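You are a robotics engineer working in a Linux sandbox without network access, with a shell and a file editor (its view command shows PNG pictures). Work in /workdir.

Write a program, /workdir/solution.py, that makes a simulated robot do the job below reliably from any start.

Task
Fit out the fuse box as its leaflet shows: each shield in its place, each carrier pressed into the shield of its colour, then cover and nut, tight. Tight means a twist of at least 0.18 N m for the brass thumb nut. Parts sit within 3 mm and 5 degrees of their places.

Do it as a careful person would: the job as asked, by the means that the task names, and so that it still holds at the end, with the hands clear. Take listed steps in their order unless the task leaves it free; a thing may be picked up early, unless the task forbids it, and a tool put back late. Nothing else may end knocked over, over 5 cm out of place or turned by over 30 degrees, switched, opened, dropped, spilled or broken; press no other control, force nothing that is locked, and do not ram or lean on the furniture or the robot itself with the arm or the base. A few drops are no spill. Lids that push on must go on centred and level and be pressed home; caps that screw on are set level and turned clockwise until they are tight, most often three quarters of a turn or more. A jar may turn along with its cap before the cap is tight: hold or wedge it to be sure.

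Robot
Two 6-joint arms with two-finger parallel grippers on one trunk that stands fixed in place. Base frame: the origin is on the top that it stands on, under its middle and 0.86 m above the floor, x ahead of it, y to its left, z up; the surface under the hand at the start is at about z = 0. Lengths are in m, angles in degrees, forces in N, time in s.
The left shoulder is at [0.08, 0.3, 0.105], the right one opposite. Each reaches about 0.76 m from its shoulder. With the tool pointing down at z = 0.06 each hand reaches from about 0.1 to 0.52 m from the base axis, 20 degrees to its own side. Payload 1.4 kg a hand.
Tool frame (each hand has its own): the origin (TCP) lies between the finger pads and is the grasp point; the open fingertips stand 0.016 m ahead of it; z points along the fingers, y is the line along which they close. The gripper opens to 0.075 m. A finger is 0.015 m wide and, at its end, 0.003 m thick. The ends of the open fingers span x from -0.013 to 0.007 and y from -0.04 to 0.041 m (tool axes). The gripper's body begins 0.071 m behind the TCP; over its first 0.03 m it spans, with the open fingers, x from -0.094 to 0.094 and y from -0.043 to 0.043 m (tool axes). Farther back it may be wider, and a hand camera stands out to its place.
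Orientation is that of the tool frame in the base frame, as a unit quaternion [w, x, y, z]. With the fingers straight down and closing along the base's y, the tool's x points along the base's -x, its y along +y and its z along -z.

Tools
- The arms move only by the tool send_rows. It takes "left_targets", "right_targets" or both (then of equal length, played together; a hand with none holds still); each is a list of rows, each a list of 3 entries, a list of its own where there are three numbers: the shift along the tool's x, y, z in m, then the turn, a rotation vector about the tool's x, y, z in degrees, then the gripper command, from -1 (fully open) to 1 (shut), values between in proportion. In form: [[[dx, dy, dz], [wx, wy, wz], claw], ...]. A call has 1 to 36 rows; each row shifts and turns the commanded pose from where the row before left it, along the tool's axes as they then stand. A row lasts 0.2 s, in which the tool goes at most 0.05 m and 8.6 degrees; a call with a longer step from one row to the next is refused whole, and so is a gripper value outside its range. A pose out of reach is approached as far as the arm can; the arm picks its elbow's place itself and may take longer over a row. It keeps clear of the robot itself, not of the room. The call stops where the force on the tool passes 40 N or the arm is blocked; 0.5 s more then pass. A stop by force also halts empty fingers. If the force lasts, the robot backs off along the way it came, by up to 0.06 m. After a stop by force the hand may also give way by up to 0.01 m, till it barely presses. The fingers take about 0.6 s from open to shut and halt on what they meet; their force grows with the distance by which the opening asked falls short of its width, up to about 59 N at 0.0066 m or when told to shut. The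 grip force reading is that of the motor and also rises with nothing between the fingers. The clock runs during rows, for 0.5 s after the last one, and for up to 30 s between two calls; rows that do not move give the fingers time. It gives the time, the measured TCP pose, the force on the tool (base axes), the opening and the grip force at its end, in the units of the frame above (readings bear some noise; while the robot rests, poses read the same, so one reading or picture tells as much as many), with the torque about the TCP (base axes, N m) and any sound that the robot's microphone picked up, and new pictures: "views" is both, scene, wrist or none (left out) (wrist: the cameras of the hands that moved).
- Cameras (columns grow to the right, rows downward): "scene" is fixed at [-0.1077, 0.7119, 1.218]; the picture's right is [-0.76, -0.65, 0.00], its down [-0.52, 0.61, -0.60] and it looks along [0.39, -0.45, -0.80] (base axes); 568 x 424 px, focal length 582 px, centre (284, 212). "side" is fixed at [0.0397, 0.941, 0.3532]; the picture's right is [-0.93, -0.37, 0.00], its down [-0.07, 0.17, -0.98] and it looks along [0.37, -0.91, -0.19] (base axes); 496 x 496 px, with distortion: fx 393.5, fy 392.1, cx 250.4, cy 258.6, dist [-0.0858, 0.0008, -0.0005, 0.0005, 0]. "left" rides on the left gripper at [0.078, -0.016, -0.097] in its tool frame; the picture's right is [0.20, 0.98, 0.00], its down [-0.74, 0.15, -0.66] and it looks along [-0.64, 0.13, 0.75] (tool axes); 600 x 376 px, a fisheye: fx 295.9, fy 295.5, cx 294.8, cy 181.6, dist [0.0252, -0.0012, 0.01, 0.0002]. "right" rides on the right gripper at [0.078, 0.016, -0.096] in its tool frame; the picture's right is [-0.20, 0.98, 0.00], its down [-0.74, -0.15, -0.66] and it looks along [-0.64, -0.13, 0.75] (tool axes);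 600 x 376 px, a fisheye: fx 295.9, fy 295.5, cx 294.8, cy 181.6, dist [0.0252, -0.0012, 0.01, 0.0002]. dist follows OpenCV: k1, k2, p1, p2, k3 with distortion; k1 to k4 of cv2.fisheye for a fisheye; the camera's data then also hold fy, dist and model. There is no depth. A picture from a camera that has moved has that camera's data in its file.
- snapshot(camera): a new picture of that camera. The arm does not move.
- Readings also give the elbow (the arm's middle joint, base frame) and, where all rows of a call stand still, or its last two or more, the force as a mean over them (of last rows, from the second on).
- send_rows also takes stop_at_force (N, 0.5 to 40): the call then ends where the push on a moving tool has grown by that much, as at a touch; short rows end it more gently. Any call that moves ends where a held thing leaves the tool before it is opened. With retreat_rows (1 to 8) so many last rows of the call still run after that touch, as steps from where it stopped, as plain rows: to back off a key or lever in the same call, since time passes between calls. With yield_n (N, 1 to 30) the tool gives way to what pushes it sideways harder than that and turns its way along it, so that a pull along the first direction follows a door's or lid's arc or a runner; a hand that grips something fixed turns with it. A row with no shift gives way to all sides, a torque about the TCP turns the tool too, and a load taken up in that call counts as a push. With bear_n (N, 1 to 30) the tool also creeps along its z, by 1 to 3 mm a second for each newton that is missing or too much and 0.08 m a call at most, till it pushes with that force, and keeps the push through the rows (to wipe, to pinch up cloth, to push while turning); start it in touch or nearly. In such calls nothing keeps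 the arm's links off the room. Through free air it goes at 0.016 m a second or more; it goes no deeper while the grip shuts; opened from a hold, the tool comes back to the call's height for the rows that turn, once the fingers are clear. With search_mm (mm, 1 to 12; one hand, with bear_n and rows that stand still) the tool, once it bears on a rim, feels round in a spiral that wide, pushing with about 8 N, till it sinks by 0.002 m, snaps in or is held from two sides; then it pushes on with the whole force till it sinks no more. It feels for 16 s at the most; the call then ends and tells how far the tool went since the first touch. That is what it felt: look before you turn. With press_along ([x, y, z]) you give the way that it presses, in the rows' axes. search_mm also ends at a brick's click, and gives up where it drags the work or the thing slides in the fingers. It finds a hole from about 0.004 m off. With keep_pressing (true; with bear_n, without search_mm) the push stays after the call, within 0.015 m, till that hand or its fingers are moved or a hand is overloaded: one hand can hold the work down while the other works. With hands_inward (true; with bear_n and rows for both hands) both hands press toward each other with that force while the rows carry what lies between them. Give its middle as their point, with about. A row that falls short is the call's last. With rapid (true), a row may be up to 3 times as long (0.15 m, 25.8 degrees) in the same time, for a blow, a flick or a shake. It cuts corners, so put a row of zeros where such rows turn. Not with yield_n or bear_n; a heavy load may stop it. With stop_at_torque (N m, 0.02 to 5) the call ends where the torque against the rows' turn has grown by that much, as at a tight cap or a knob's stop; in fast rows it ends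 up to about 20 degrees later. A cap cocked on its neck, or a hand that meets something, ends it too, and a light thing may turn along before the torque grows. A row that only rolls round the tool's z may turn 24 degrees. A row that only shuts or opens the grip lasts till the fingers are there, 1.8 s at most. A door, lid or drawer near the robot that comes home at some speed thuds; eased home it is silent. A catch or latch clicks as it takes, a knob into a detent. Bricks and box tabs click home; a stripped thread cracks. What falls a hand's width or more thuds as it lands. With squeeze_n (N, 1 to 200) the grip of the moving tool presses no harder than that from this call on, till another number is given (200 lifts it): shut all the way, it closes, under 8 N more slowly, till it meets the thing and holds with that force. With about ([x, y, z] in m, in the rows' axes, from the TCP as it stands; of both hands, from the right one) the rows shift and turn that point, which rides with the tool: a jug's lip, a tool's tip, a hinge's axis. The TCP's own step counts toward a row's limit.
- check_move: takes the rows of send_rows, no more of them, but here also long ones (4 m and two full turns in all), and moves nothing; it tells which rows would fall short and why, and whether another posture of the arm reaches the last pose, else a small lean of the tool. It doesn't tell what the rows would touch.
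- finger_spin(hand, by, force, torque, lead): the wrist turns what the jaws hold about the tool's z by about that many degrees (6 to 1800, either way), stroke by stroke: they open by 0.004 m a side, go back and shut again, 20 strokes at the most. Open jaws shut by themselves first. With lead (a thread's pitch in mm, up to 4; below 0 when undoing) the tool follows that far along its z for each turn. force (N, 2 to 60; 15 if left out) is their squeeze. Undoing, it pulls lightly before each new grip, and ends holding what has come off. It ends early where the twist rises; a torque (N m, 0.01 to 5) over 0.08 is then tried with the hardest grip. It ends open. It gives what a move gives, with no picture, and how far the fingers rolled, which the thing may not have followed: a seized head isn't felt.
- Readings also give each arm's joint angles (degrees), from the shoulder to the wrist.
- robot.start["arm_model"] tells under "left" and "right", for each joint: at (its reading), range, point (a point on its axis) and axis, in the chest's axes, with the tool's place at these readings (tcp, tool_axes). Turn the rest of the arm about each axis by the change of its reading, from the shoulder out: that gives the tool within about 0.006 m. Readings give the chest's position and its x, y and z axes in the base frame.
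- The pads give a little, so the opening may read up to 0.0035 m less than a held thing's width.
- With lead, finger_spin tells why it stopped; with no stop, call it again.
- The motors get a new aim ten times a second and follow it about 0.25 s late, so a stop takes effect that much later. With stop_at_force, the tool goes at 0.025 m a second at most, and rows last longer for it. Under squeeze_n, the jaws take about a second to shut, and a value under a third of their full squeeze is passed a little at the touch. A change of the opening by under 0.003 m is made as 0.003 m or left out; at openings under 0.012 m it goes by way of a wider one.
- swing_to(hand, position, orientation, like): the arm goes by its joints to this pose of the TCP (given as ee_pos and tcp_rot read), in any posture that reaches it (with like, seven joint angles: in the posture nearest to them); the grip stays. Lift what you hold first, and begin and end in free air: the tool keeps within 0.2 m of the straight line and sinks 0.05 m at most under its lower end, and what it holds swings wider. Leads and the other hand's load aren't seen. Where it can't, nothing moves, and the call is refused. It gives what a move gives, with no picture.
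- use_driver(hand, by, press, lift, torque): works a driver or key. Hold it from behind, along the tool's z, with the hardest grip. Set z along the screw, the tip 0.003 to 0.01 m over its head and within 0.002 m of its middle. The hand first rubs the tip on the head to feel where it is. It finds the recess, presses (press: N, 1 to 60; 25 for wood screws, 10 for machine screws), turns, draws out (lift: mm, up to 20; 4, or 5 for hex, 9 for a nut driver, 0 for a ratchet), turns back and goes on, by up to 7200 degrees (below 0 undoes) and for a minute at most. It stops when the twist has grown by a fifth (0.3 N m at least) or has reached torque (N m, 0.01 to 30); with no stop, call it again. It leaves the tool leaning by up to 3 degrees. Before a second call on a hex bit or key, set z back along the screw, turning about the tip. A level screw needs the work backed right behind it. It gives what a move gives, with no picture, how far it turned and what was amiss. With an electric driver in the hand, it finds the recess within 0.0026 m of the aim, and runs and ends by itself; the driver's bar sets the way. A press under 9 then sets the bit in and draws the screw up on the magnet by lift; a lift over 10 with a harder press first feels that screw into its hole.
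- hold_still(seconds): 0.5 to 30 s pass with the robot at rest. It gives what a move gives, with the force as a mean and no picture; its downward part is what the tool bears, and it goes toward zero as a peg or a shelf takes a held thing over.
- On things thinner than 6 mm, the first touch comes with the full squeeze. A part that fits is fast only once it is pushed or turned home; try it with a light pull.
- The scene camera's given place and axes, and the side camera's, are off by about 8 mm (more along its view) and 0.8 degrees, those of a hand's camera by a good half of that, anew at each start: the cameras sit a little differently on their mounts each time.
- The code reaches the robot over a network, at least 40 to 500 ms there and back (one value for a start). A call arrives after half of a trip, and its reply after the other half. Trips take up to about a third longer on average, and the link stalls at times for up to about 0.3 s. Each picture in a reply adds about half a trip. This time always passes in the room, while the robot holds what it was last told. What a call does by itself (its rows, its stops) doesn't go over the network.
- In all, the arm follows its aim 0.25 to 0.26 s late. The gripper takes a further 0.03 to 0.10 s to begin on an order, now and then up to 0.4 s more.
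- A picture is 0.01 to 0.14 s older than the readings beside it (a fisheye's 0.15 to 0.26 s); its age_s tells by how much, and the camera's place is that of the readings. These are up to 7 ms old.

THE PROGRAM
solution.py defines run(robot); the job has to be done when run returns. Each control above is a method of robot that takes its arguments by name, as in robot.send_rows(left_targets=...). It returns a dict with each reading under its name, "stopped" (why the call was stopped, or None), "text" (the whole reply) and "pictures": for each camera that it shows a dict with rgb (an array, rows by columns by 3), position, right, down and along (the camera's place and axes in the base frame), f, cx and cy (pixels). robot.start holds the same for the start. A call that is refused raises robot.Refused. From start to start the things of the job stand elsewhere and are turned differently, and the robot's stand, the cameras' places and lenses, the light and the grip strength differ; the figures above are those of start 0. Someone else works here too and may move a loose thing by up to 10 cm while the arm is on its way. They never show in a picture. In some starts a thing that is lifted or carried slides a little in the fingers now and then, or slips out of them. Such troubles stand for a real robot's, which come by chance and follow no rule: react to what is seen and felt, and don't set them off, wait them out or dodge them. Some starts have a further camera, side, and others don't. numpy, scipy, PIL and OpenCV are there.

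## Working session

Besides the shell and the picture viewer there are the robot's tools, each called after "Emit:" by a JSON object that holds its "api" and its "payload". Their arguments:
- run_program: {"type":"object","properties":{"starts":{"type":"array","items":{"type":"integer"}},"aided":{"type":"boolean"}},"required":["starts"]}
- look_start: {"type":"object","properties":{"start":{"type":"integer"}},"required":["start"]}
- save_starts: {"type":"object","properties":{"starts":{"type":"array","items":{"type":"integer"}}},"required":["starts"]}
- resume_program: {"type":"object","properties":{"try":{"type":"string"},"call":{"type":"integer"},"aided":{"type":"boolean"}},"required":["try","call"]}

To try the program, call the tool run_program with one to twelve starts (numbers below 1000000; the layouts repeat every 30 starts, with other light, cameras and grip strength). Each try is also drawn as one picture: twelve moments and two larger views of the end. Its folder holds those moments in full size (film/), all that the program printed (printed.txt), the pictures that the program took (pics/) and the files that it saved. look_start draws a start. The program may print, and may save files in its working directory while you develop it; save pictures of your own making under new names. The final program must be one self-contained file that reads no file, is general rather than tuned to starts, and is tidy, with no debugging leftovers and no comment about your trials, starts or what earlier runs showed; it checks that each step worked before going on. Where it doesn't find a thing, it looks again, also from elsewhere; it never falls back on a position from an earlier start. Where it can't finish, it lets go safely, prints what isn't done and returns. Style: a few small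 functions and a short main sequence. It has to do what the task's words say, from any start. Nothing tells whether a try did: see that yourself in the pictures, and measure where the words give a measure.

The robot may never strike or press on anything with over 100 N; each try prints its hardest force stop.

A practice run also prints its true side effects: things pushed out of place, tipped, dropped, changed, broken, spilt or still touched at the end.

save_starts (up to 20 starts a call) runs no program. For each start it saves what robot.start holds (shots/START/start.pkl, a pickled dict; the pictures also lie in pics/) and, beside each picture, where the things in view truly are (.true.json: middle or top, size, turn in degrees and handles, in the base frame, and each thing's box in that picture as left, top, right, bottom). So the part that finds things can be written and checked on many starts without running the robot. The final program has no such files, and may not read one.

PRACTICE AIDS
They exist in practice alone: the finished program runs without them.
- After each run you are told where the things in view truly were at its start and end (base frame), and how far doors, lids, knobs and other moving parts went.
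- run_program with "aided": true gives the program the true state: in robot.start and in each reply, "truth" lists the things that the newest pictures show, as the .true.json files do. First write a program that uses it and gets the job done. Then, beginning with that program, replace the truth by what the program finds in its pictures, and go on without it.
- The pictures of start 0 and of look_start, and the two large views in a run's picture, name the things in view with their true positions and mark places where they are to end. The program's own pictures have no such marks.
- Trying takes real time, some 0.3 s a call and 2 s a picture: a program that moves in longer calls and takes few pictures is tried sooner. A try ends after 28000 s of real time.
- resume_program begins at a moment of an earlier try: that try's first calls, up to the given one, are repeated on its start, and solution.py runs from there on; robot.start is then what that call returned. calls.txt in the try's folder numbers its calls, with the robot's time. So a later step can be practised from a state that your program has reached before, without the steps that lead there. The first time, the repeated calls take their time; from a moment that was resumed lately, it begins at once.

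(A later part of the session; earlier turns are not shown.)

View /tmp/m.png

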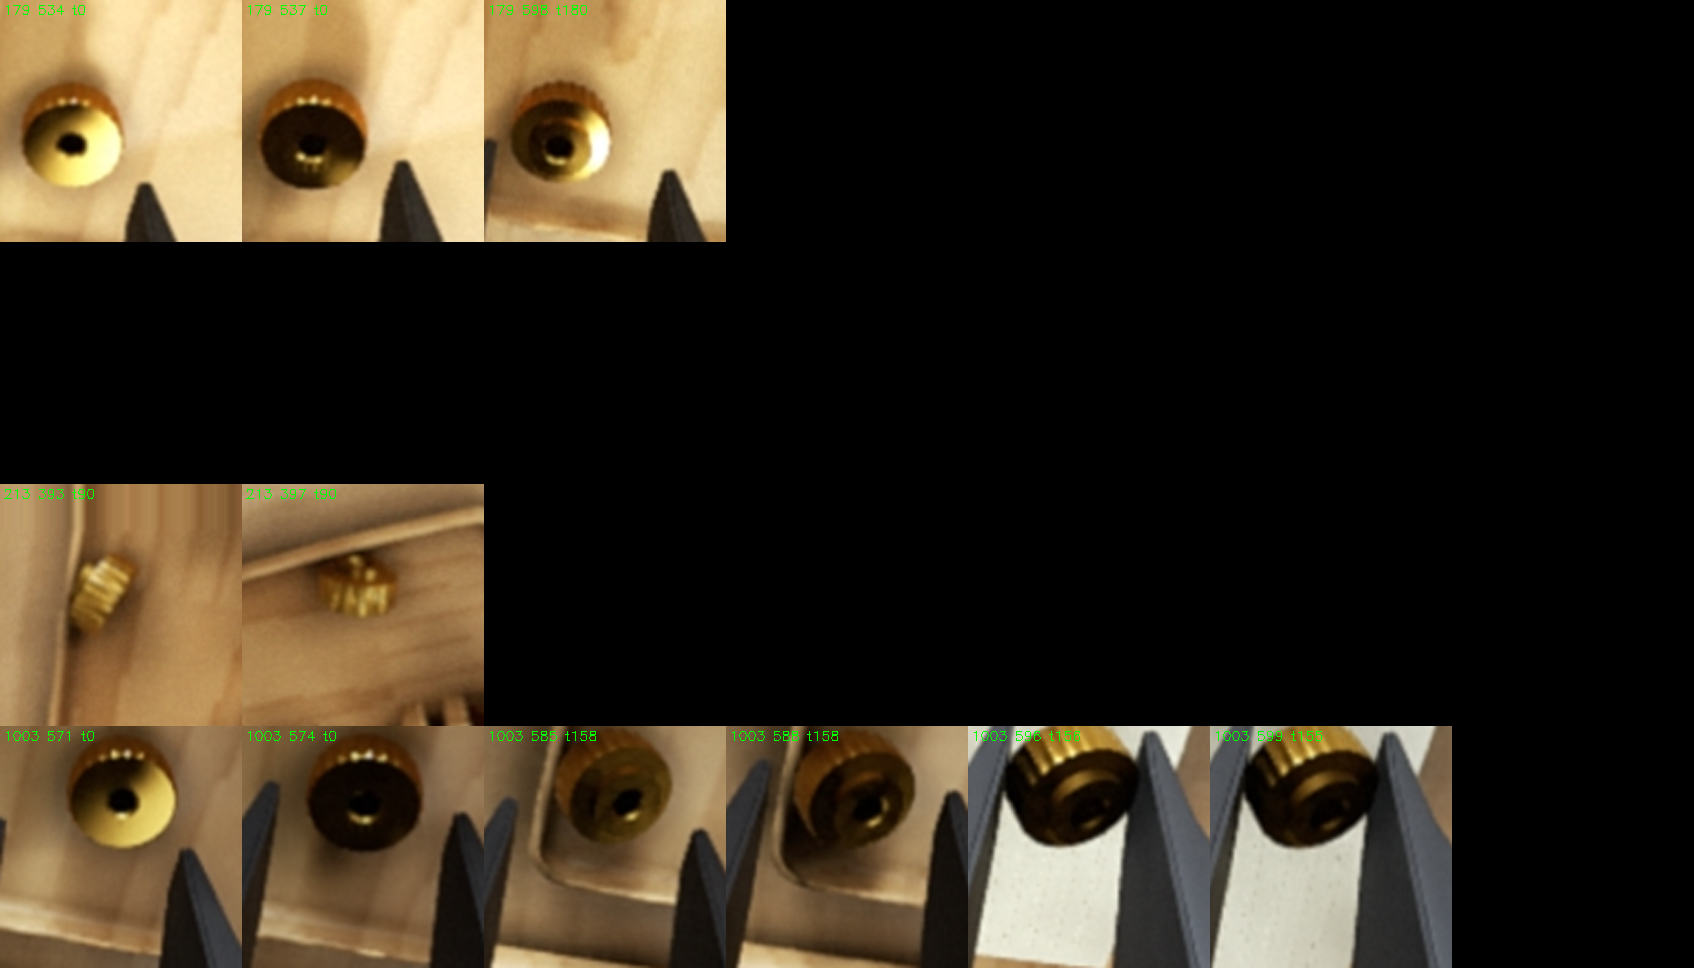

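```bash
cd /workdir; ls; ls dev; wc -l dev/src/*
```

```text
dev
pics
runs
shots
solution.py
start0
D.pkl
D2.pkl
G.pkl
__pycache__
a.py
base0.py
base1.py
build.sh
cal_005_start10.pkl
cal_005_start4.pkl
cam.py
common.py
crop.py
data
data.py
drops.py
e1.py
e2.py
ed.py
f0.log
f1.log
fall.py
fall2.py
fall2_0.pkl
fall2_1.pkl
fall3.py
fall3_0.pkl
fall3_1.pkl
fall4.py
fall5.py
fit.py
geo.py
geo2.py
harness.py
jumps.py
kin.py
mont.py
nutdata.py
o0.txt
o1.txt
rec025.log
record.py
replay.py
scores.py
sheet.py
sheet0.png
sheet1.png
sheet2.png
sheet3.png
sheet4.png
slides.py
sol.py
sol_036.py
src
src_024
src_025
src_027
src_029
src_031
src_034
src_035
src_036
survey_views.pkl
t.png
t1.py
t10.py
t11.py
t12.py
t13.py
t14.py
t15.py
t16.py
t2.png
t2.py
t20.py
t21.py
t22.py
t23.py
t24.py
t25.py
t26.py
t27.py
t28.py
t3.py
t30.py
t31.py
t32.pkl
t32.py
t33.py
t34.py
t35.py
t36.py
t37.py
t38.py
t39.py
t4.py
t40.pkl
t40.py
t41.py
t42.py
t43.py
t44.py
t45.py
t46.log
t46.py
t47.py
t48.py
t49.py
t5.py
t50.py
t51.py
t52.py
t53.py
t54.py
t55.py
t56.py
t57.py
t58.py
t59.py
t6.py
t60.py
t61.py
t62.py
t63.py
t64.py
t65.py
t66.py
t67.py
t68.py
t7.py
t8.py
t9.py
t_005_start3.png
t_carrier.png
t_held.py
t_nut1.py
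t_shield.png
x1.py
x10.py
x11.py
x12.py
x2.py
x3.py
x4.py
x5.py
x6.py
x7.py
x8.py
x9.py
x_drop.py
x_nut.py
x_press.py
x_slip.py
   97 dev/src/a_poses.py
  160 dev/src/b_shapes.py
  189 dev/src/c_view.py
  230 dev/src/d_arm.py
  123 dev/src/e_survey.py
  333 dev/src/f_steps.py
  192 dev/src/g_fallen.py
  217 dev/src/h_job.py
 1541 total
```

```bash
cd /workdir/dev; cat build.sh; cat src/a_poses.py src/b_shapes.py
```

```text
#!/bin/sh
# build.sh [experiment.py] : library -> dev/sol.py ; practice program -> solution.py (quiet)
cd /workdir/dev
cat src/*.py | grep -v '# DEV$' > sol.py
cat src/*.py $1 harness.py | grep -v 'print(f"Trying again' > ../solution.py
python -m pyflakes sol.py 2>/dev/null
"""Fits out the fuse box: six shields, six carriers, the cover and the thumb nut.

Lengths are in mm, angles in degrees, and poses are 4 x 4 matrices. Parts are measured by fitting
their edges to the hand cameras' pictures. The left hand cannot reach the carrier tray, so the right
hand stands each carrier loosely in the last way, and the left hand takes it on from there.
"""
from collections import namedtuple
from contextlib import suppress
from copy import copy
from itertools import accumulate, islice, product

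import cv2
import numpy as np
from numpy.linalg import inv, norm
from scipy.optimize import least_squares
from scipy.spatial.transform import Rotation

# The leaflet: each way's colour and its distance from the stud, left to right, label in front.
WAYS = [("red", -92), ("yellow", -60), ("white", -28), ("blue", 28), ("red", 60), ("white", 92)]
DECK = 36       # height of the base's deck
TRAY = 4        # height of a tray's floor
TIP = 16        # fingertips ahead of the tool's origin
OPEN = 75       # widest opening of the fingers
SEATED = -9     # height over the deck of a carrier's blade tips when it is home
CLIPPED = 2.5   # and when it stands on the clip of a way of its own colour
CLEAR = 100     # height at which things pass over the stud
FALLEN = 10     # slant from which on a thing counts as fallen over


class Amiss(Exception):
    """A step that went wrong and is worth another try; lost is a thing to look for first."""

    def __init__(self, message, lost=None):
        super().__init__(message)
        self.lost = lost


class Stuck(Exception):
    """A step that cannot be done."""


# ---------------------------------------------------------------- poses

def shift(x=0, y=0, z=0):
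    pose = np.eye(4)
    pose[:3, 3] = x, y, z
    return pose


def turn(x=0, y=0, z=0):
    pose = np.eye(4)
    pose[:3, :3] = cv2.Rodrigues(np.radians([x, y, z]))[0]
    return pose


def twist(step):
    return shift(*step[:3]) @ turn(*step[3:])


def between(start, end):
    """The shift and turn that lead from one pose to another, in the axes of the first."""
    step = inv(start) @ end
    return np.r_[step[:3, 3], Rotation.from_matrix(step[:3, :3]).as_rotvec(degrees=True)]


def apply(pose, points):
    return points @ pose[:3, :3].T + pose[:3, 3]


def heading(pose):
    return np.degrees(np.arctan2(pose[1, 0], pose[0, 0]))


def slant(pose):
    return np.degrees(np.arccos(min(1, pose[2, 2])))


def flat(x, y, z, yaw):
    return shift(x, y, z) @ turn(z=yaw)


def level(pose):
    return flat(*pose[:3, 3], heading(pose))


def stance(pose):
    """A thing's pose made level, unless it has fallen over."""
    return level(pose) if slant(pose) < FALLEN else pose


def apart(a, b):
    return norm(a[:2, 3] - b[:2, 3])


def pointing_down(yaw=0, tilt=0):
    """The tool's orientation; a tilt above zero lowers the camera's side."""
    return turn(z=yaw) @ turn(y=180 - tilt)


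# ---------------------------------------------------------------- what the things look like

class Shape:
    """Points on a thing's edges, boxes that may hide them, and a sketch of its top."""

    def __init__(self, name, size=(0, 0, 0), floors=(0,), sketch=None, mix=(1, 1, 1), yaws=(0,)):
        self.name, self.size = name, size       # half length, half width, height
        self.floors = floors                    # heights that it may stand at; the first is that at the start
        self.sketch, self.mix, self.yaws = sketch, mix, yaws
        self.large = size[0] > 100
        self.channels, self.clarity = [0, 1, 2], 1      # which of a view's channels show it, and how clearly
        self.edges = np.zeros((0, 12))
        self.boxes, self.middle = np.zeros((0, 2, 3)), np.eye(4)

    def point(self, at, along, across, sign=0, weight=1, radius=0):
        """Sign 1: brighter on the side that across points to; -1: darker; 0: either."""
        row = [*at, *along / norm(along), *across / norm(across), sign, weight, radius]
        self.edges = np.vstack([self.edges, row])

    def line(self, a, b, across, count, **style):
        for at in np.linspace(a, b, count + 2)[1:-1]:
            self.point(at, np.subtract(b, a), np.array(across), **style)

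    def rect(self, x, y, z, dx, dy, counts, up=0, **style):
        for k in (-1, 1):
            self.line((x - dx, y + k * dy, z), (x + dx, y + k * dy, z), (0, k, up), counts[0], **style)
            self.line((x + k * dx, y - dy, z), (x + k * dx, y + dy, z), (k, 0, up), counts[1], **style)

    def ring(self, y, z, size, count, **style):
        for angle in np.arange(count) * 2 * np.pi / count:
            out = np.array([np.cos(angle), np.sin(angle), 0])
            self.point(size * out + (0, y, z), np.cross((0, 0, 1), out), out, **style)

    def solid(self, x, y, bottom, top, dx, dy):
        self.boxes = np.vstack([self.boxes, [[[x - dx, y - dy, bottom], [x + dx, y + dy, top]]]])

    def block(self, bottom, counts, **style):
        dx, dy, top = self.size
        self.solid(0, 0, bottom, top, dx, dy)
        self.middle = shift(z=(bottom + top) / 2)
        self.rect(0, 0, bottom, dx, dy, counts, -1, **style)
        self.rect(0, 0, top, dx, dy, counts, 1, **style)
        for i, j in ((-1, -1), (-1, 1), (1, -1), (1, 1)):
            self.line((i * dx, j * dy, bottom), (i * dx, j * dy, top), (i, j, 0), counts[2], **style)

    def corners(self):
        dx, dy, top = self.size
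        return np.array([(x, y, z) for x in (-dx, dx) for y in (-dy, dy) for z in (0, top)])

    def body(self, share):
        """Points all through its block, out to that share of its size."""
        grid = np.array([*product((-1, 0, 1), (-1, -0.5, 0, 0.5, 1), (-1, 0, 1))])
        return apply(self.middle, share * grid * np.ptp(self.boxes[0], axis=0) / 2)

    def girth(self, grasp):
        """Its width between the fingers."""
        return 2 * np.round(abs(grasp[1, :2])) @ self.size[:2]

    def joined(self, part, at):
        """This shape with a part fitted at that offset."""
        x, y, z = (self.edges[:, :3] - at).T
        covered = within(x, y, *part.size[:2]) & (z < part.size[2])
        whole = copy(self)
        whole.clarity *= 0.98
        if part.large:
            whole.size, whole.sketch, whole.mix = part.size, part.sketch, part.mix
        whole.edges = np.vstack([self.edges[~covered], part.edges + np.r_[at, np.zeros(9)]])
        whole.boxes = np.vstack([self.boxes, part.boxes + at])
        return whole


def within(x, y, dx, dy):
    return (abs(x) < dx) & (abs(y) < dy)


def base_shape():
    """The origin is on the deck at the stud; x runs along the ways and the label lies at -y."""
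    base = Shape("base", (131, 78, 0), [DECK], yaws=range(-130, -49, 5), sketch=lambda x, y: (
        within(x, y + 50, 114, 15) + 0.5 * ~within(x, y + 14.5, 127, 58), within(x, y + 14.5, 138, 68)))
    base.solid(0, -14.5, -22, 0, 120.9, 50.6)
    base.rect(0, -14.5, 0, 120.8, 50.5, (40, 20), weight=0.5)
    base.rect(0, -50, 0.2, 114, 15.1, (50, 10), sign=-1)
    for k in (-1, 1):
        base.solid(0, k * 25, 0, 4, 110, 0.8)
        for rib in (12, 44, 76, 108):
            base.solid(k * rib, 0, 0, 4, 1, 24)
        for _, x in WAYS:
            base.rect(x, k * 12, 0.1, 1.6, 4.55, (1, 3), sign=1)
            base.rect(x, k * 12, 0.1, 3.7, 4.55, (2, 3), sign=-1, weight=0.6)
    base.solid(0, 0, 0, 41, 7, 7)
    base.solid(0, 0, 0, 52, 3, 3)
    base.ring(0, 52, 3, 12, weight=2)
    return base


def shield_shape():
    shield = Shape("shield", (13, 23, 12), [TRAY, 0, DECK + 2], yaws=range(-180, 0, 10), sketch=lambda x, y: (
        ~within(x, abs(y) - 12, 2.2, 5.5), within(x, y, 10.5, 20.5)))
    shield.block(0, (6, 10, 2))
    for k in (-1, 1):
        shield.rect(0, k * 12, 12, 2.15, 5.45, (2, 4), sign=1)
    return shield


def carrier_shape():
    carrier = Shape("carrier", (12, 22, 47), [TRAY + 1, DECK + SEATED, DECK + CLIPPED], yaws=range(-180, 0, 10),
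                    sketch=lambda x, y: (np.hypot(x, abs(y) - 13.5) > 2.8, within(x, abs(y) - 13.5, 9.5, 6.5)))
    carrier.block(20.6, (8, 12, 6), radius=2.3)
    for k in (-1, 1):
        carrier.ring(k * 13.5, 47, 2.7, 10)
    return carrier


def bare_carrier_shape():
    """A carrier whose blades show."""
    carrier = carrier_shape()
    for y, i, j in product((-12, 12), (-1, 1), (-1, 1)):
        carrier.line((1.2 * i, y + 4.5 * j, 2), (1.2 * i, y + 4.5 * j, 20), (i, j, 0), 4, radius=0.01)
    return carrier


def cover_shape():
    cover = Shape("cover", (114.5, 29.3, 44.5), [0, DECK], mix=(0, 0, 3), yaws=range(-180, 0, 6), sketch=lambda x, y: (
        within(x, y, 114.5, 29.5) & (np.hypot(x, y) > 4), within(x, y, 126, 41)))
    cover.block(0, (40, 12, 8))
    cover.ring(0, 44.5, 4.3, 16, sign=1, weight=2)
    return cover


def nut_shape():
    nut = Shape("nut", (12.8, 12.8, 14), [TRAY, 0, DECK, DECK + 47], mix=(0, 0, 3), sketch=lambda x, y: (
        np.hypot(x, y) < 14, (np.hypot(x, y) < 21) & (np.hypot(x, y) > 5)))
    nut.channels, nut.clarity = [0, 1, 3], 0.7
    nut.solid(0, 0, 0, 14, 11, 11)
    nut.ring(0, 14, 12.15, 28)
    nut.ring(0, 14, 3.2, 10, weight=0.5)
    return nut


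def fingers_shape(opening):
    fingers = Shape("fingers")
    for k in (-1, 1):
        y = k * (opening / 2 + 0.4)
        fingers.line((6.9, y + k * 2.8, 14), (6.9, y + k * 6.3, -6), (0, k, 0), 12, sign=1)
        fingers.line((6.9, y + k * 8.2, -14), (6.9, y + k * 19.1, -40), (0, k, 0), 12, sign=1, weight=0.5)
        fingers.line((-6.8, y, 14), (-35.5, y, -25), (-1, 0, 0), 14, sign=1)
        fingers.line((6.9, y + k * 0.7, 15), (6.9, y + k * 1.7, 15), (0, 0, 1), 2, sign=1, weight=2)
        fingers.line((6.9, y, 15), (-6.8, y, 15), (0, 0, 1), 3, sign=1)
    return fingers


FINGER = np.array([(7, 0, 16), (7, 3, 16), (-7, 0, 16), (-7, 3, 16), (7, 7, -6), (7, 20, -40),
                   (6, 25, -60), (7, 0, -60), (-51, 0, -45), (-60, 0, -60)])
PALM = np.array([*product(range(-93, 8, 20), range(-44, 45, 22), (-71, -101)),
                 *product((-88, -68), (-50, -25, 25, 50), (-44, -58)),
                 *product((62, 78, 94), (-35, -12, 12, 35), (-81, -113))])
SHAPES = BASE, SHIELD, CARRIER, COVER, NUT = base_shape(), shield_shape(), carrier_shape(), cover_shape(), nut_shape()
NAMES = {shape: shape.name for shape in SHAPES}  # DEV
```

```bash
cd /workdir/dev; cat src/c_view.py src/d_arm.py
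```

```text
# ---------------------------------------------------------------- measuring in a picture

GAMMA = 2
Fit = namedtuple("Fit", "pose score count firmness")


def best_first(pairs):
    """The items of pairs of a merit and an item."""
    return [item for _, item in sorted(pairs, key=lambda pair: -pair[0])]


def contrast(change, sign):
    """How strong an edge is, from the change of the three colours across it."""
    return np.where(sign == 0, np.sqrt((change ** 2).mean(-1)), np.maximum(0, sign * change.mean(-1)))


def sample(picture, spots, method=cv2.INTER_LINEAR, border=cv2.BORDER_REPLICATE):
    return cv2.remap(picture, spots.astype(np.float32), None, method, borderMode=border)


def behind(boxes, points, eye, skin):
    """Which points lie behind one of the boxes, each shrunk by skin, as seen from the eye."""
    ray = (eye - points)[:, None] + 1e-9
    a = (boxes[:, 0] + skin - points[:, None]) / ray
    b = (boxes[:, 1] - skin - points[:, None]) / ray
    enter, leave = np.minimum(a, b).max(-1), np.maximum(a, b).min(-1)
    return ((leave > enter) & (leave > 0) & (enter < 1)).any(1)


class View:
    """A fisheye picture and the pose of its camera. A fourth channel, yellowness, tells brass from wood."""

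    def __init__(self, picture, pose):
        self.rgb = 255 * cv2.GaussianBlur(np.float32(picture["rgb"] / 255) ** GAMMA, (0, 0), 0.6) ** (1 / GAMMA)
        yellowness = 700 * (self.rgb[..., 1] - self.rgb[..., 2]) / (self.rgb.sum(2) + 20)
        self.channels = np.dstack([self.rgb, yellowness.clip(0, 420)])
        self.light = (self.channels / 255) ** GAMMA
        self.focal = np.array([picture["f"], picture["fy"]])
        self.centre = np.array([picture["cx"], picture["cy"]])
        self.lens = picture["dist"]
        self.pose = pose
        self.free = np.zeros(self.rgb.shape[:2], np.uint8)
        self.free[4:-4, 4:-4] = 1
        self.blockers = []

    def project(self, pose, points):
        local = apply(inv(self.pose) @ pose, points)
        off_axis = np.hypot(local[..., 0], local[..., 1]) + 1e-9
        angle = np.minimum(np.arctan2(off_axis, local[..., 2]), 1.4)
        radius = angle * np.polyval([*self.lens[::-1], 1], angle ** 2)
        return local[..., :2] * (radius / off_axis)[..., None] * self.focal + self.centre

    def mask_fingers(self):
        for pose, points in self.fingers:
            hull = cv2.convexHull(self.project(pose, points).astype(np.int32))
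            cv2.fillConvexPoly(self.free, hull, 0)
            cv2.polylines(self.free, [hull], True, 0, 7)

    def in_sight(self, pose, points):
        seen = sample(self.free, self.project(pose, points)[None], cv2.INTER_NEAREST)[0] > 0
        for shape, place in self.blockers:
            local = inv(place)
            seen &= ~behind(shape.boxes, apply(local @ pose, points), (local @ self.pose)[:3, 3], -1.2)
        return seen

    def outline(self, shape, pose):
        """The edge points in sight: their rows, pixels, normals and the pixels' change with the pose."""
        eye = (inv(pose) @ self.pose)[:3, 3]
        points = shape.edges[:, :3]
        edges = shape.edges[self.in_sight(pose, points) & ~behind(shape.boxes, points, eye, 0.4)]
        points = edges[:, :3]
        pixels = self.project(pose, points)
        slope = np.stack([self.project(pose, points + 0.01 * axis) - pixels for axis in np.eye(3)], 1) / 0.01
        normals = np.einsum("nk,nkj->nj", edges[:, 3:6], slope) @ [[0, -1], [1, 0]]
        normals /= norm(normals, axis=1)[:, None] + 1e-9
        push = np.einsum("nkj,nj->nk", slope, normals)
        across = (push * edges[:, 6:9]).sum(1)
        side = np.where(across < 0, -1, 1)[:, None]
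        normals, push = normals * side, push * side
        rounding = edges[:, 11] * np.maximum(0, np.sqrt(2) * abs(across) - norm(push, axis=1))
        change = np.hstack([push, np.radians(np.cross(points, push))])
        crisp = (edges[:, 11] == 0) | (rounding > 0)        # a rounded edge shows only as a silhouette
        return edges[crisp], (pixels - normals * rounding[:, None])[crisp], normals[crisp], change[crisp]

    def nearest_edges(self, pixels, normals, signs, reach, channels):
        """How far along each normal the likeliest edge lies, and its contrast."""
        steps = np.arange(-reach - 1, reach + 1.01, 0.5)
        light = sample(self.light, pixels[:, None] + steps[:, None] * normals[:, None], cv2.INTER_CUBIC)[..., channels]
        colours = light * 255 / GAMMA * (abs(light.mean(1, keepdims=True)) + 0.002) ** (1 / GAMMA - 1)
        strength = contrast(colours[:, 2:] - colours[:, :-2], signs[:, None])
        before, here, after, steps = strength[:, :-2], strength[:, 1:-1], strength[:, 2:], steps[2:-2]
        merit = here * ((here >= before) & (here > after)) * np.exp(-0.85 * (steps / reach) ** 2)
        best = np.arange(len(pixels)), merit.argmax(1)
        bend = np.minimum(before[best] - 2 * here[best] + after[best], -1e-6)
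        nudge = np.clip(0.25 * (before[best] - after[best]) / bend, -0.25, 0.25)
        return steps[best[1]] + nudge, here[best] * (merit[best] > 0)

    def sweep(self, shape, poses, span):
        """The poses, each shifted by up to span pixels to where it fits best, and the best of them first."""
        smooth = cv2.GaussianBlur(self.channels[..., shape.channels], (0, 0), 0.8)
        slopes = np.dstack([cv2.Sobel(smooth, -1, 1, 0), cv2.Sobel(smooth, -1, 0, 1)])
        slopes = np.float32(slopes * self.free[..., None] / 8)
        steps = np.arange(-span, span + 0.1, 1.5)
        moves = np.stack(np.meshgrid(steps, steps), -1).reshape(-1, 2)
        ranked = [(0, poses[0])]
        for pose in poses:
            edges, pixels, normals, _ = (part[::len(part) // 160 + 1] for part in self.outline(shape, pose))
            if len(edges) < 12:
                continue
            found = sample(slopes, pixels[:, None] + moves, cv2.INTER_NEAREST)
            nx, ny = normals.astype(np.float32).T[..., None, None]
            across, along = found[..., :3] * nx + found[..., 3:] * ny, found[..., :3] * ny - found[..., 3:] * nx
            strength = np.maximum(0, contrast(across, edges[:, 9:10]) - np.sqrt((along ** 2).mean(-1)))
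            merit = edges[:, 10] @ (strength / (strength + 8)) / edges[:, 10].sum()
            middle, sideways = edges[:, :3].mean(0), pose[:3, :3].T @ self.pose[:3, :2]
            slope = self.project(pose, middle + sideways.T) - self.project(pose, middle)
            ranked.append((merit.max(), pose @ shift(*sideways @ np.linalg.solve(slope.T, moves[merit.argmax()]))))
        return best_first(ranked)

    def fit(self, shape, guess, doubt, span=0, yaws=(0,)):
        """Fits the shape's edges; doubt tells how far the pose may lie from the guess on its six axes."""
        pose = self.sweep(shape, [guess @ turn(z=yaw) for yaw in yaws], span)[0] if span else guess
        prior = np.diag(1 / np.square(doubt))
        for reach in (5, 4, 3, 3, 2, 2, 2):
            edges, pixels, normals, change = self.outline(shape, pose)
            if len(edges) < 12:
                return Fit(guess, 0, 0, None)
            gaps, strength = self.nearest_edges(pixels, normals, edges[:, 9], reach, shape.channels)
            trust = weights = edges[:, 10] * strength ** 2 / (strength ** 2 + 36)
            back = between(pose, guess)
            for _ in range(4):
                firmness = change.T @ (change * weights[:, None])
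                step = np.linalg.solve(firmness + prior, change.T @ (weights * gaps) + prior @ back)
                weights = trust / (1 + ((gaps - change @ step) / (0.35 * reach)) ** 2) ** 2
            pose = pose @ twist(step)
        return Fit(pose, weights.sum() / edges[:, 10].sum() / shape.clarity, len(edges), firmness)

    def ground(self, cell):
        """The x and y of a grid over that part of the table which the camera looks at."""
        return np.meshgrid(*(self.pose[:2, 3] + 160 * self.pose[:2, 2])[:, None] + np.arange(-200, 200, cell))

    def candidates(self, shape, floor):
        """Poses on that floor where the picture, seen as from above, is like the shape's sketch."""
        cell = 3 if shape.large else 1.4
        x, y = self.ground(cell)
        pixels = self.project(np.eye(4), np.dstack([x, y, np.full_like(x, floor + shape.size[2])]))
        seen = np.float32(sample(self.free, pixels, cv2.INTER_NEAREST))
        grey = sample(self.channels[..., shape.channels] @ np.float32(shape.mix) / 3, pixels) * seen
        half = int((norm(shape.size[:2]) + 8) / cell)
        grid = np.dstack(np.meshgrid(*[cell * np.arange(-half, half + 1)] * 2, [0]))
        likeness = []
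        for yaw in shape.yaws:
            sketch, area = np.float32(shape.sketch(*apply(turn(z=-yaw), grid)[..., :2].transpose(2, 0, 1)))
            sketch = cv2.GaussianBlur(sketch, (0, 0), 0.7) * area
            pairs = (seen, area), (grey, area), (grey ** 2, area), (seen, sketch), (seen, sketch ** 2), (grey, sketch)
            count, total, squares, drawn, drawn_squares, overlap = (
                cv2.filter2D(a, -1, b, borderType=cv2.BORDER_CONSTANT) for a, b in pairs)
            count = np.maximum(count, 1)
            spread = (squares - total ** 2 / count + 9 * count) * (drawn_squares - drawn ** 2 / count)
            match = (overlap - total * drawn / count) / np.sqrt(np.maximum(spread, 1))
            likeness.append((abs(match) if shape is CARRIER else match) * np.minimum(1, count / area.sum() + 0.2))
        best, yaws = np.max(likeness, 0), np.array(shape.yaws)[np.argmax(likeness, 0)]
        peaks = np.argwhere((best == cv2.dilate(best, np.ones((15, 15)))) & (best > 0.5 * shape.clarity))
        peaks = sorted(map(tuple, peaks), key=lambda peak: -best[peak])[:12 if shape in (SHIELD, CARRIER) else 4]
        return [flat(x[peak], y[peak], floor, yaws[peak]) for peak in peaks]

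    def colour(self, shape, pose):
        """The colour of a shield or carrier, from its top or, as that may glare, from the side that shows."""
        dx, dy, top = shape.size
        eye = (inv(pose) @ self.pose)[:3, 3]
        spread = np.linspace(-0.7, 0.7, 9)
        faces = [[(x * dx, y * dy, top) for x in (-0.6, 0.6) for y in spread],
                 [(np.sign(eye[0]) * dx, y * dy, top - 5) for y in spread] if abs(eye[0]) > abs(eye[1]) else
                 [(x * dx, np.sign(eye[1]) * dy, top - 5) for x in spread]]
        for points, palest in zip(map(np.array, faces), (0.62, 0.42)):
            colours = sample(self.rgb, self.project(pose, points)[None])[0][self.in_sight(pose, points)]
            red, green, blue = np.median(colours, 0) if len(colours) else (1, 1, 1)
            if min(red, green, blue) < palest * max(red, green, blue):
                return "blue" if blue > red else "red" if green - blue < 0.35 * (red - blue) else "yellow"
        return "white"

    def shows_nut(self, pose):
        """Whether there is a brass top with a dark bore at that pose."""
        circle = np.array([(np.cos(angle), np.sin(angle), 0) for angle in np.arange(0, 6.2, 0.3)])
        top, *bore = sample(self.rgb, self.project(pose, np.multiply.outer((8, 2.2, 1), circle) + (0, 0, NUT.size[2])))
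        red, green, blue = np.median(top, 0)
        return red > green > 1.4 * blue and np.sum(bore, 2).min() < 0.27 * (red + green + blue)


# ---------------------------------------------------------------- the arms

LEANS = range(0, 45, 4)


def camera_pose(picture):
    axes = np.transpose([picture["right"], picture["down"], picture["along"]])
    return shift(*1000 * np.array(picture["position"])) @ turn(*Rotation.from_matrix(axes).as_rotvec(degrees=True))


def rounded(poses):
    """The poses as the robot will reach them, for it takes each row's shift in tenths of a mm."""
    return list(accumulate(poses, lambda pose, goal: pose @ twist(between(pose, goal).round(1))))


class Arm:
    """One arm. Its methods take and give true poses, which the calibration relates to the read ones."""

    def __init__(self, robot, side):
        self.robot, self.side = robot, side
        model, chest = robot.start["arm_model"][side], np.array(robot.start["chest position"])
        self.joints = [k for k, (low, high) in enumerate(model["range"]) if low < high]
        self.zero, self.limits, self.axes, points = (np.array(model[key])[self.joints]
                                                     for key in ("at", "range", "axis", "point"))
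        self.limits += (1.5, -1.5)
        self.limits[2, 0] = 20
        self.axes /= norm(self.axes, axis=1)[:, None]
        self.points = 1000 * (points + chest)
        axes = Rotation.from_matrix(np.transpose(model["tool_axes"])).as_rotvec(degrees=True)
        self.zero_pose = shift(*1000 * (model["tcp"] + chest)) @ turn(*axes)
        self.snapped = False            # whether a clip has been heard since the last grip
        self.error = np.zeros(11)       # six joint offsets, sag of shoulder and elbow, turn of the camera
        self.update(robot.start)
        self.command, self.opening = self.read, OPEN
        self.mount = inv(self.read) @ camera_pose(robot.start["pictures"][side])
        self.goal = self.pose()
        self.wait_at(370 if side == "left" else -250)
        self.load = self.grasp = self.source = None     # the thing held, its pose in the tool's frame, where it stood

    def update(self, reply):
        position, (w, x, y, z) = reply[self.side + "_ee_pos"], reply[self.side + "_tcp_rot"]
        self.read = shift(*1000 * np.array(position)) @ turn(*Rotation.from_quat([x, y, z, w]).as_rotvec(degrees=True))
        self.angles = self.solve(self.read, np.array(reply[self.side + "_joint angles"])[self.joints])
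        self.width = 1000 * reply[self.side + "_grip_width"]
        self.force = np.array(reply[self.side + "_contact_force"])
        self.snapped |= "snap" in str(reply.get("heard"))
        return reply

    def chain(self, angles):
        """The tool's pose at these joint angles, and each joint's axis and place."""
        pose, axes, points = np.eye(4), [], []
        for axis, point, angle in zip(self.axes, self.points, angles - self.zero):
            axes.append(pose[:3, :3] @ axis)
            points.append(apply(pose, point))
            pose = pose @ shift(*point) @ turn(*axis * angle) @ shift(*-point)
        return pose @ self.zero_pose, np.array(axes), np.array(points)

    def solve(self, goal, angles):
        """The joint angles for a pose, whatever their limits; nan where it is too far away."""
        for _ in range(30):
            pose, axes, points = self.chain(angles)
            gap = (between(pose, goal).reshape(2, 3) @ pose[:3, :3].T).ravel()
            if norm(gap) < 0.01:
                return angles
            change = np.hstack([np.radians(np.cross(axes, pose[:3, 3] - points)), axes]).T
            step = np.linalg.solve(change.T @ change + 1e-3 * np.eye(6), change.T @ gap)
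            angles = angles + step * min(1, 20 / abs(step).max())
        return np.full(6, np.nan)

    def allows(self, angles):
        return bool(np.all((self.limits[:, 0] < angles) & (angles < self.limits[:, 1])))

    def offsets(self, angles):
        points = self.chain(angles)[2]
        levers = norm(points[3, :2] - points[1:3, :2], axis=1) / 400
        return self.error[:6] + np.r_[0, self.error[6:8] * levers, 0, 0, 0]

    def pose(self, angles=None):
        """The tool's true pose."""
        angles = self.angles if angles is None else angles
        return self.chain(angles + self.offsets(angles))[0]

    def aim(self, goal):
        """The joint readings that put the tool truly at the goal."""
        angles = self.solve(goal, self.zero)
        return angles if np.isnan(angles[0]) else angles - self.offsets(angles - self.error[:6])

    def reaches(self, *goals):
        return all(self.allows(self.aim(goal)) for goal in goals)

    def plan(self, goals, pace):
        """The commanded pose after each row of a straight path through the goals; None if out of reach."""
        poses, angles = [self.command], self.angles
        for goal in map(self.aim, goals):
            if not self.allows(goal):
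                return None
            start = poses[-1]
            step = between(start, self.chain(goal)[0])
            count = int(max(norm(step[:3]) / pace, norm(step[3:]) / 8)) + 1
            for share in np.linspace(0, 1, count + 1)[1:]:
                poses.append(start @ twist(share * step))
                angles = self.solve(poses[-1], angles)
                if not self.allows(angles):
                    return None
            poses.append(poses[-1])
        return poses

    def rows(self, poses):
        steps = [between(a, b) for a, b in zip(poses, poses[1:])]
        rows = [[(step[:3] / 1000).tolist(), step[3:].tolist(), 1 - 2 * self.opening / OPEN] for step in steps]
        return {self.side + "_targets": rows}

    def commands(self, goals):
        return [self.command] + [self.chain(self.aim(goal))[0] for goal in goals]

    def clears(self, goals):
        """Whether the hand could pass through the goals without meeting the robot itself."""
        if not self.reaches(*goals):
            return False
        return "fall short" not in self.robot.check_move(**self.rows(self.commands(goals)))["text"]

    def send(self, poses, **options):
        poses = rounded(poses)
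        for first in range(0, len(poses) - 1, 36):
            reply = self.update(self.robot.send_rows(**self.rows(poses[first:first + 37]), **options))
            reply["stopped"] = reply["stopped"] or ("out of reach" if "out of reach" in reply["text"] else None)
            if reply["stopped"]:
                note('STOPPED', self.side, reply["stopped"][:100], self.width, self.force)  # DEV
                break
        self.command = self.read if reply["stopped"] or "bear_n" in options else poses[-1]
        if self.load and self.width < self.load.shape.girth(self.grasp) - 4:
            lost, self.load = self.load, None
            lost.pose = self.pose() @ self.grasp
            raise Amiss(f"the {lost} is no longer in the {self.side} hand", lost)
        return reply

    def renew_command(self):
        """Rows count from the commanded pose, which is known only roughly after a touch; this sets it anew."""
        x, y, z, w = Rotation.from_matrix(self.command[:3, :3]).as_quat()
        position = (self.command[:3, 3] / 1000).tolist()
        with suppress(self.robot.Refused):
            self.update(self.robot.swing_to(hand=self.side, position=position, orientation=[w, x, y, z]))
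        self.goal = self.pose()

    def follow(self, goals, **options):
        """One row to each of the goals."""
        self.goal = goals[-1]
        return self.send(self.commands(goals), **options)

    def steer(self, goal):
        """Goes on to a nearby goal, and makes up for some of what the joints' friction left of the last one."""
        step = 0.6 * between(self.pose(), self.goal) + between(self.goal, goal)
        shares = np.linspace(0, 1, int(norm(step) / 7) + 2)
        self.send([self.command @ twist(share * step) for share in shares])
        self.goal = goal
        note('      gap', (goal - self.pose())[:3, 3])  # DEV

    def slide(self, *offsets, **options):
        """One row to each of the offsets, which count from the commanded pose along the table's axes."""
        return self.send([self.command] + [shift(*offset) @ self.command for offset in offsets], **options)

    def press(self, force, rows=4, **options):
        return self.slide(*np.zeros((rows, 3)), bear_n=force, press_along=(-self.pose()[2, :3]).tolist(), **options)

    def grip(self, opening, **options):
        self.opening = opening
        return self.send([self.command] * 3, **options)

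    def rise(self, height, way=(0, 0, 1)):
        self.slide(*np.outer((0.12, 0.3, 0.6, 1), way) * height)
        self.renew_command()

    def raised(self, pose, lean, height):
        """The pose lifted till all that hangs below is at that height, and leant outward to spare the wrist."""
        points = FINGER[:4] if self.load is None else apply(self.grasp, self.load.shape.corners())
        middle = apply(pose, points).mean(0)
        out = middle - self.points[0]
        axis = np.array([out[1], -out[0], 0]) / norm(out[:2])
        pose = shift(*middle) @ turn(*lean * axis) @ shift(*-middle) @ pose
        return shift(z=max(0, height - apply(pose, np.vstack([points, PALM]))[:, 2].min())) @ pose

    def travel(self, goal, height=CLEAR, exact=True):
        """Goes up, across at a safe height and down to the goal, or to a leant pose there if not exact."""
        middle = shift(300, 0.5 * self.points[0, 1], height) @ pointing_down()
        leans = sorted(product(LEANS, LEANS), key=lambda pair: (pair[0] != pair[1], sum(pair)))
        for detour, (first, last) in product(([], [middle]), leans):
            path = [self.raised(self.pose(), first, height)]
            path += [self.raised(pose, last, height) for pose in (*detour, goal)] + [goal] * exact
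            poses = self.plan(path, 35)
            if poses is not None:
                if self.send(poses)["stopped"]:
                    raise Amiss(f"the {self.side} arm was stopped on its way")
                self.goal = path[-1]
                return
        raise Stuck(f"the {self.side} hand finds no way to {np.round(goal[:3, 3])}")

    def wait_at(self, y):
        """Sets where the hand waits while the other one works: at that y, with the arm folded up high."""
        swing = np.degrees(np.arcsin((y - self.points[0, 1]) / 185)) * self.axes[0, 2]
        self.parking = self.chain(np.array([swing, -28, 83, 79, 90, 0]))[0]

    def park(self):
        if norm(between(self.pose(), self.parking)[:3]) > 50:
            self.travel(self.parking, exact=False)

    def camera(self, angles):
        return self.pose(angles) @ shift(z=TIP) @ turn(*self.error[8:]) @ shift(z=-TIP) @ self.mount

    def shot(self):
        return self.send([self.command] * 2, views="wrist")["pictures"][self.side], self.angles

    def look(self, shot=None):
        """A view through the hand's camera, without the gripper's own parts."""
        picture, angles = shot or self.shot()
        view = View(picture, self.camera(angles))
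        view.free[-45:] = 0
        view.fingers = [(self.pose(angles), (FINGER + (0, self.width / 2, 0)) * (1, k, 1)) for k in (-1, 1)]
        if self.load is None:
            view.mask_fingers()
        return view

    def find_fingers(self, shots):
        """Corrects the camera's place on the hand from the fingers' outline in the mean of the pictures."""
        view = View({**shots[0][0], "rgb": np.mean([picture["rgb"] for picture, _ in shots], 0)}, self.mount)
        fingers, doubt = fingers_shape(self.width), (8, 8, 8, 0.4, 0.4, 0.4)
        starts = [view.sweep(fingers, [shift(*depth * self.mount[:3, 2])], 39)[0] for depth in range(-28, 29, 4)]
        best = max((view.fit(fingers, start, doubt) for start in starts), key=lambda fit: fit.score)
        self.mount = inv(view.fit(fingers, best.pose, doubt).pose) @ self.mount
```

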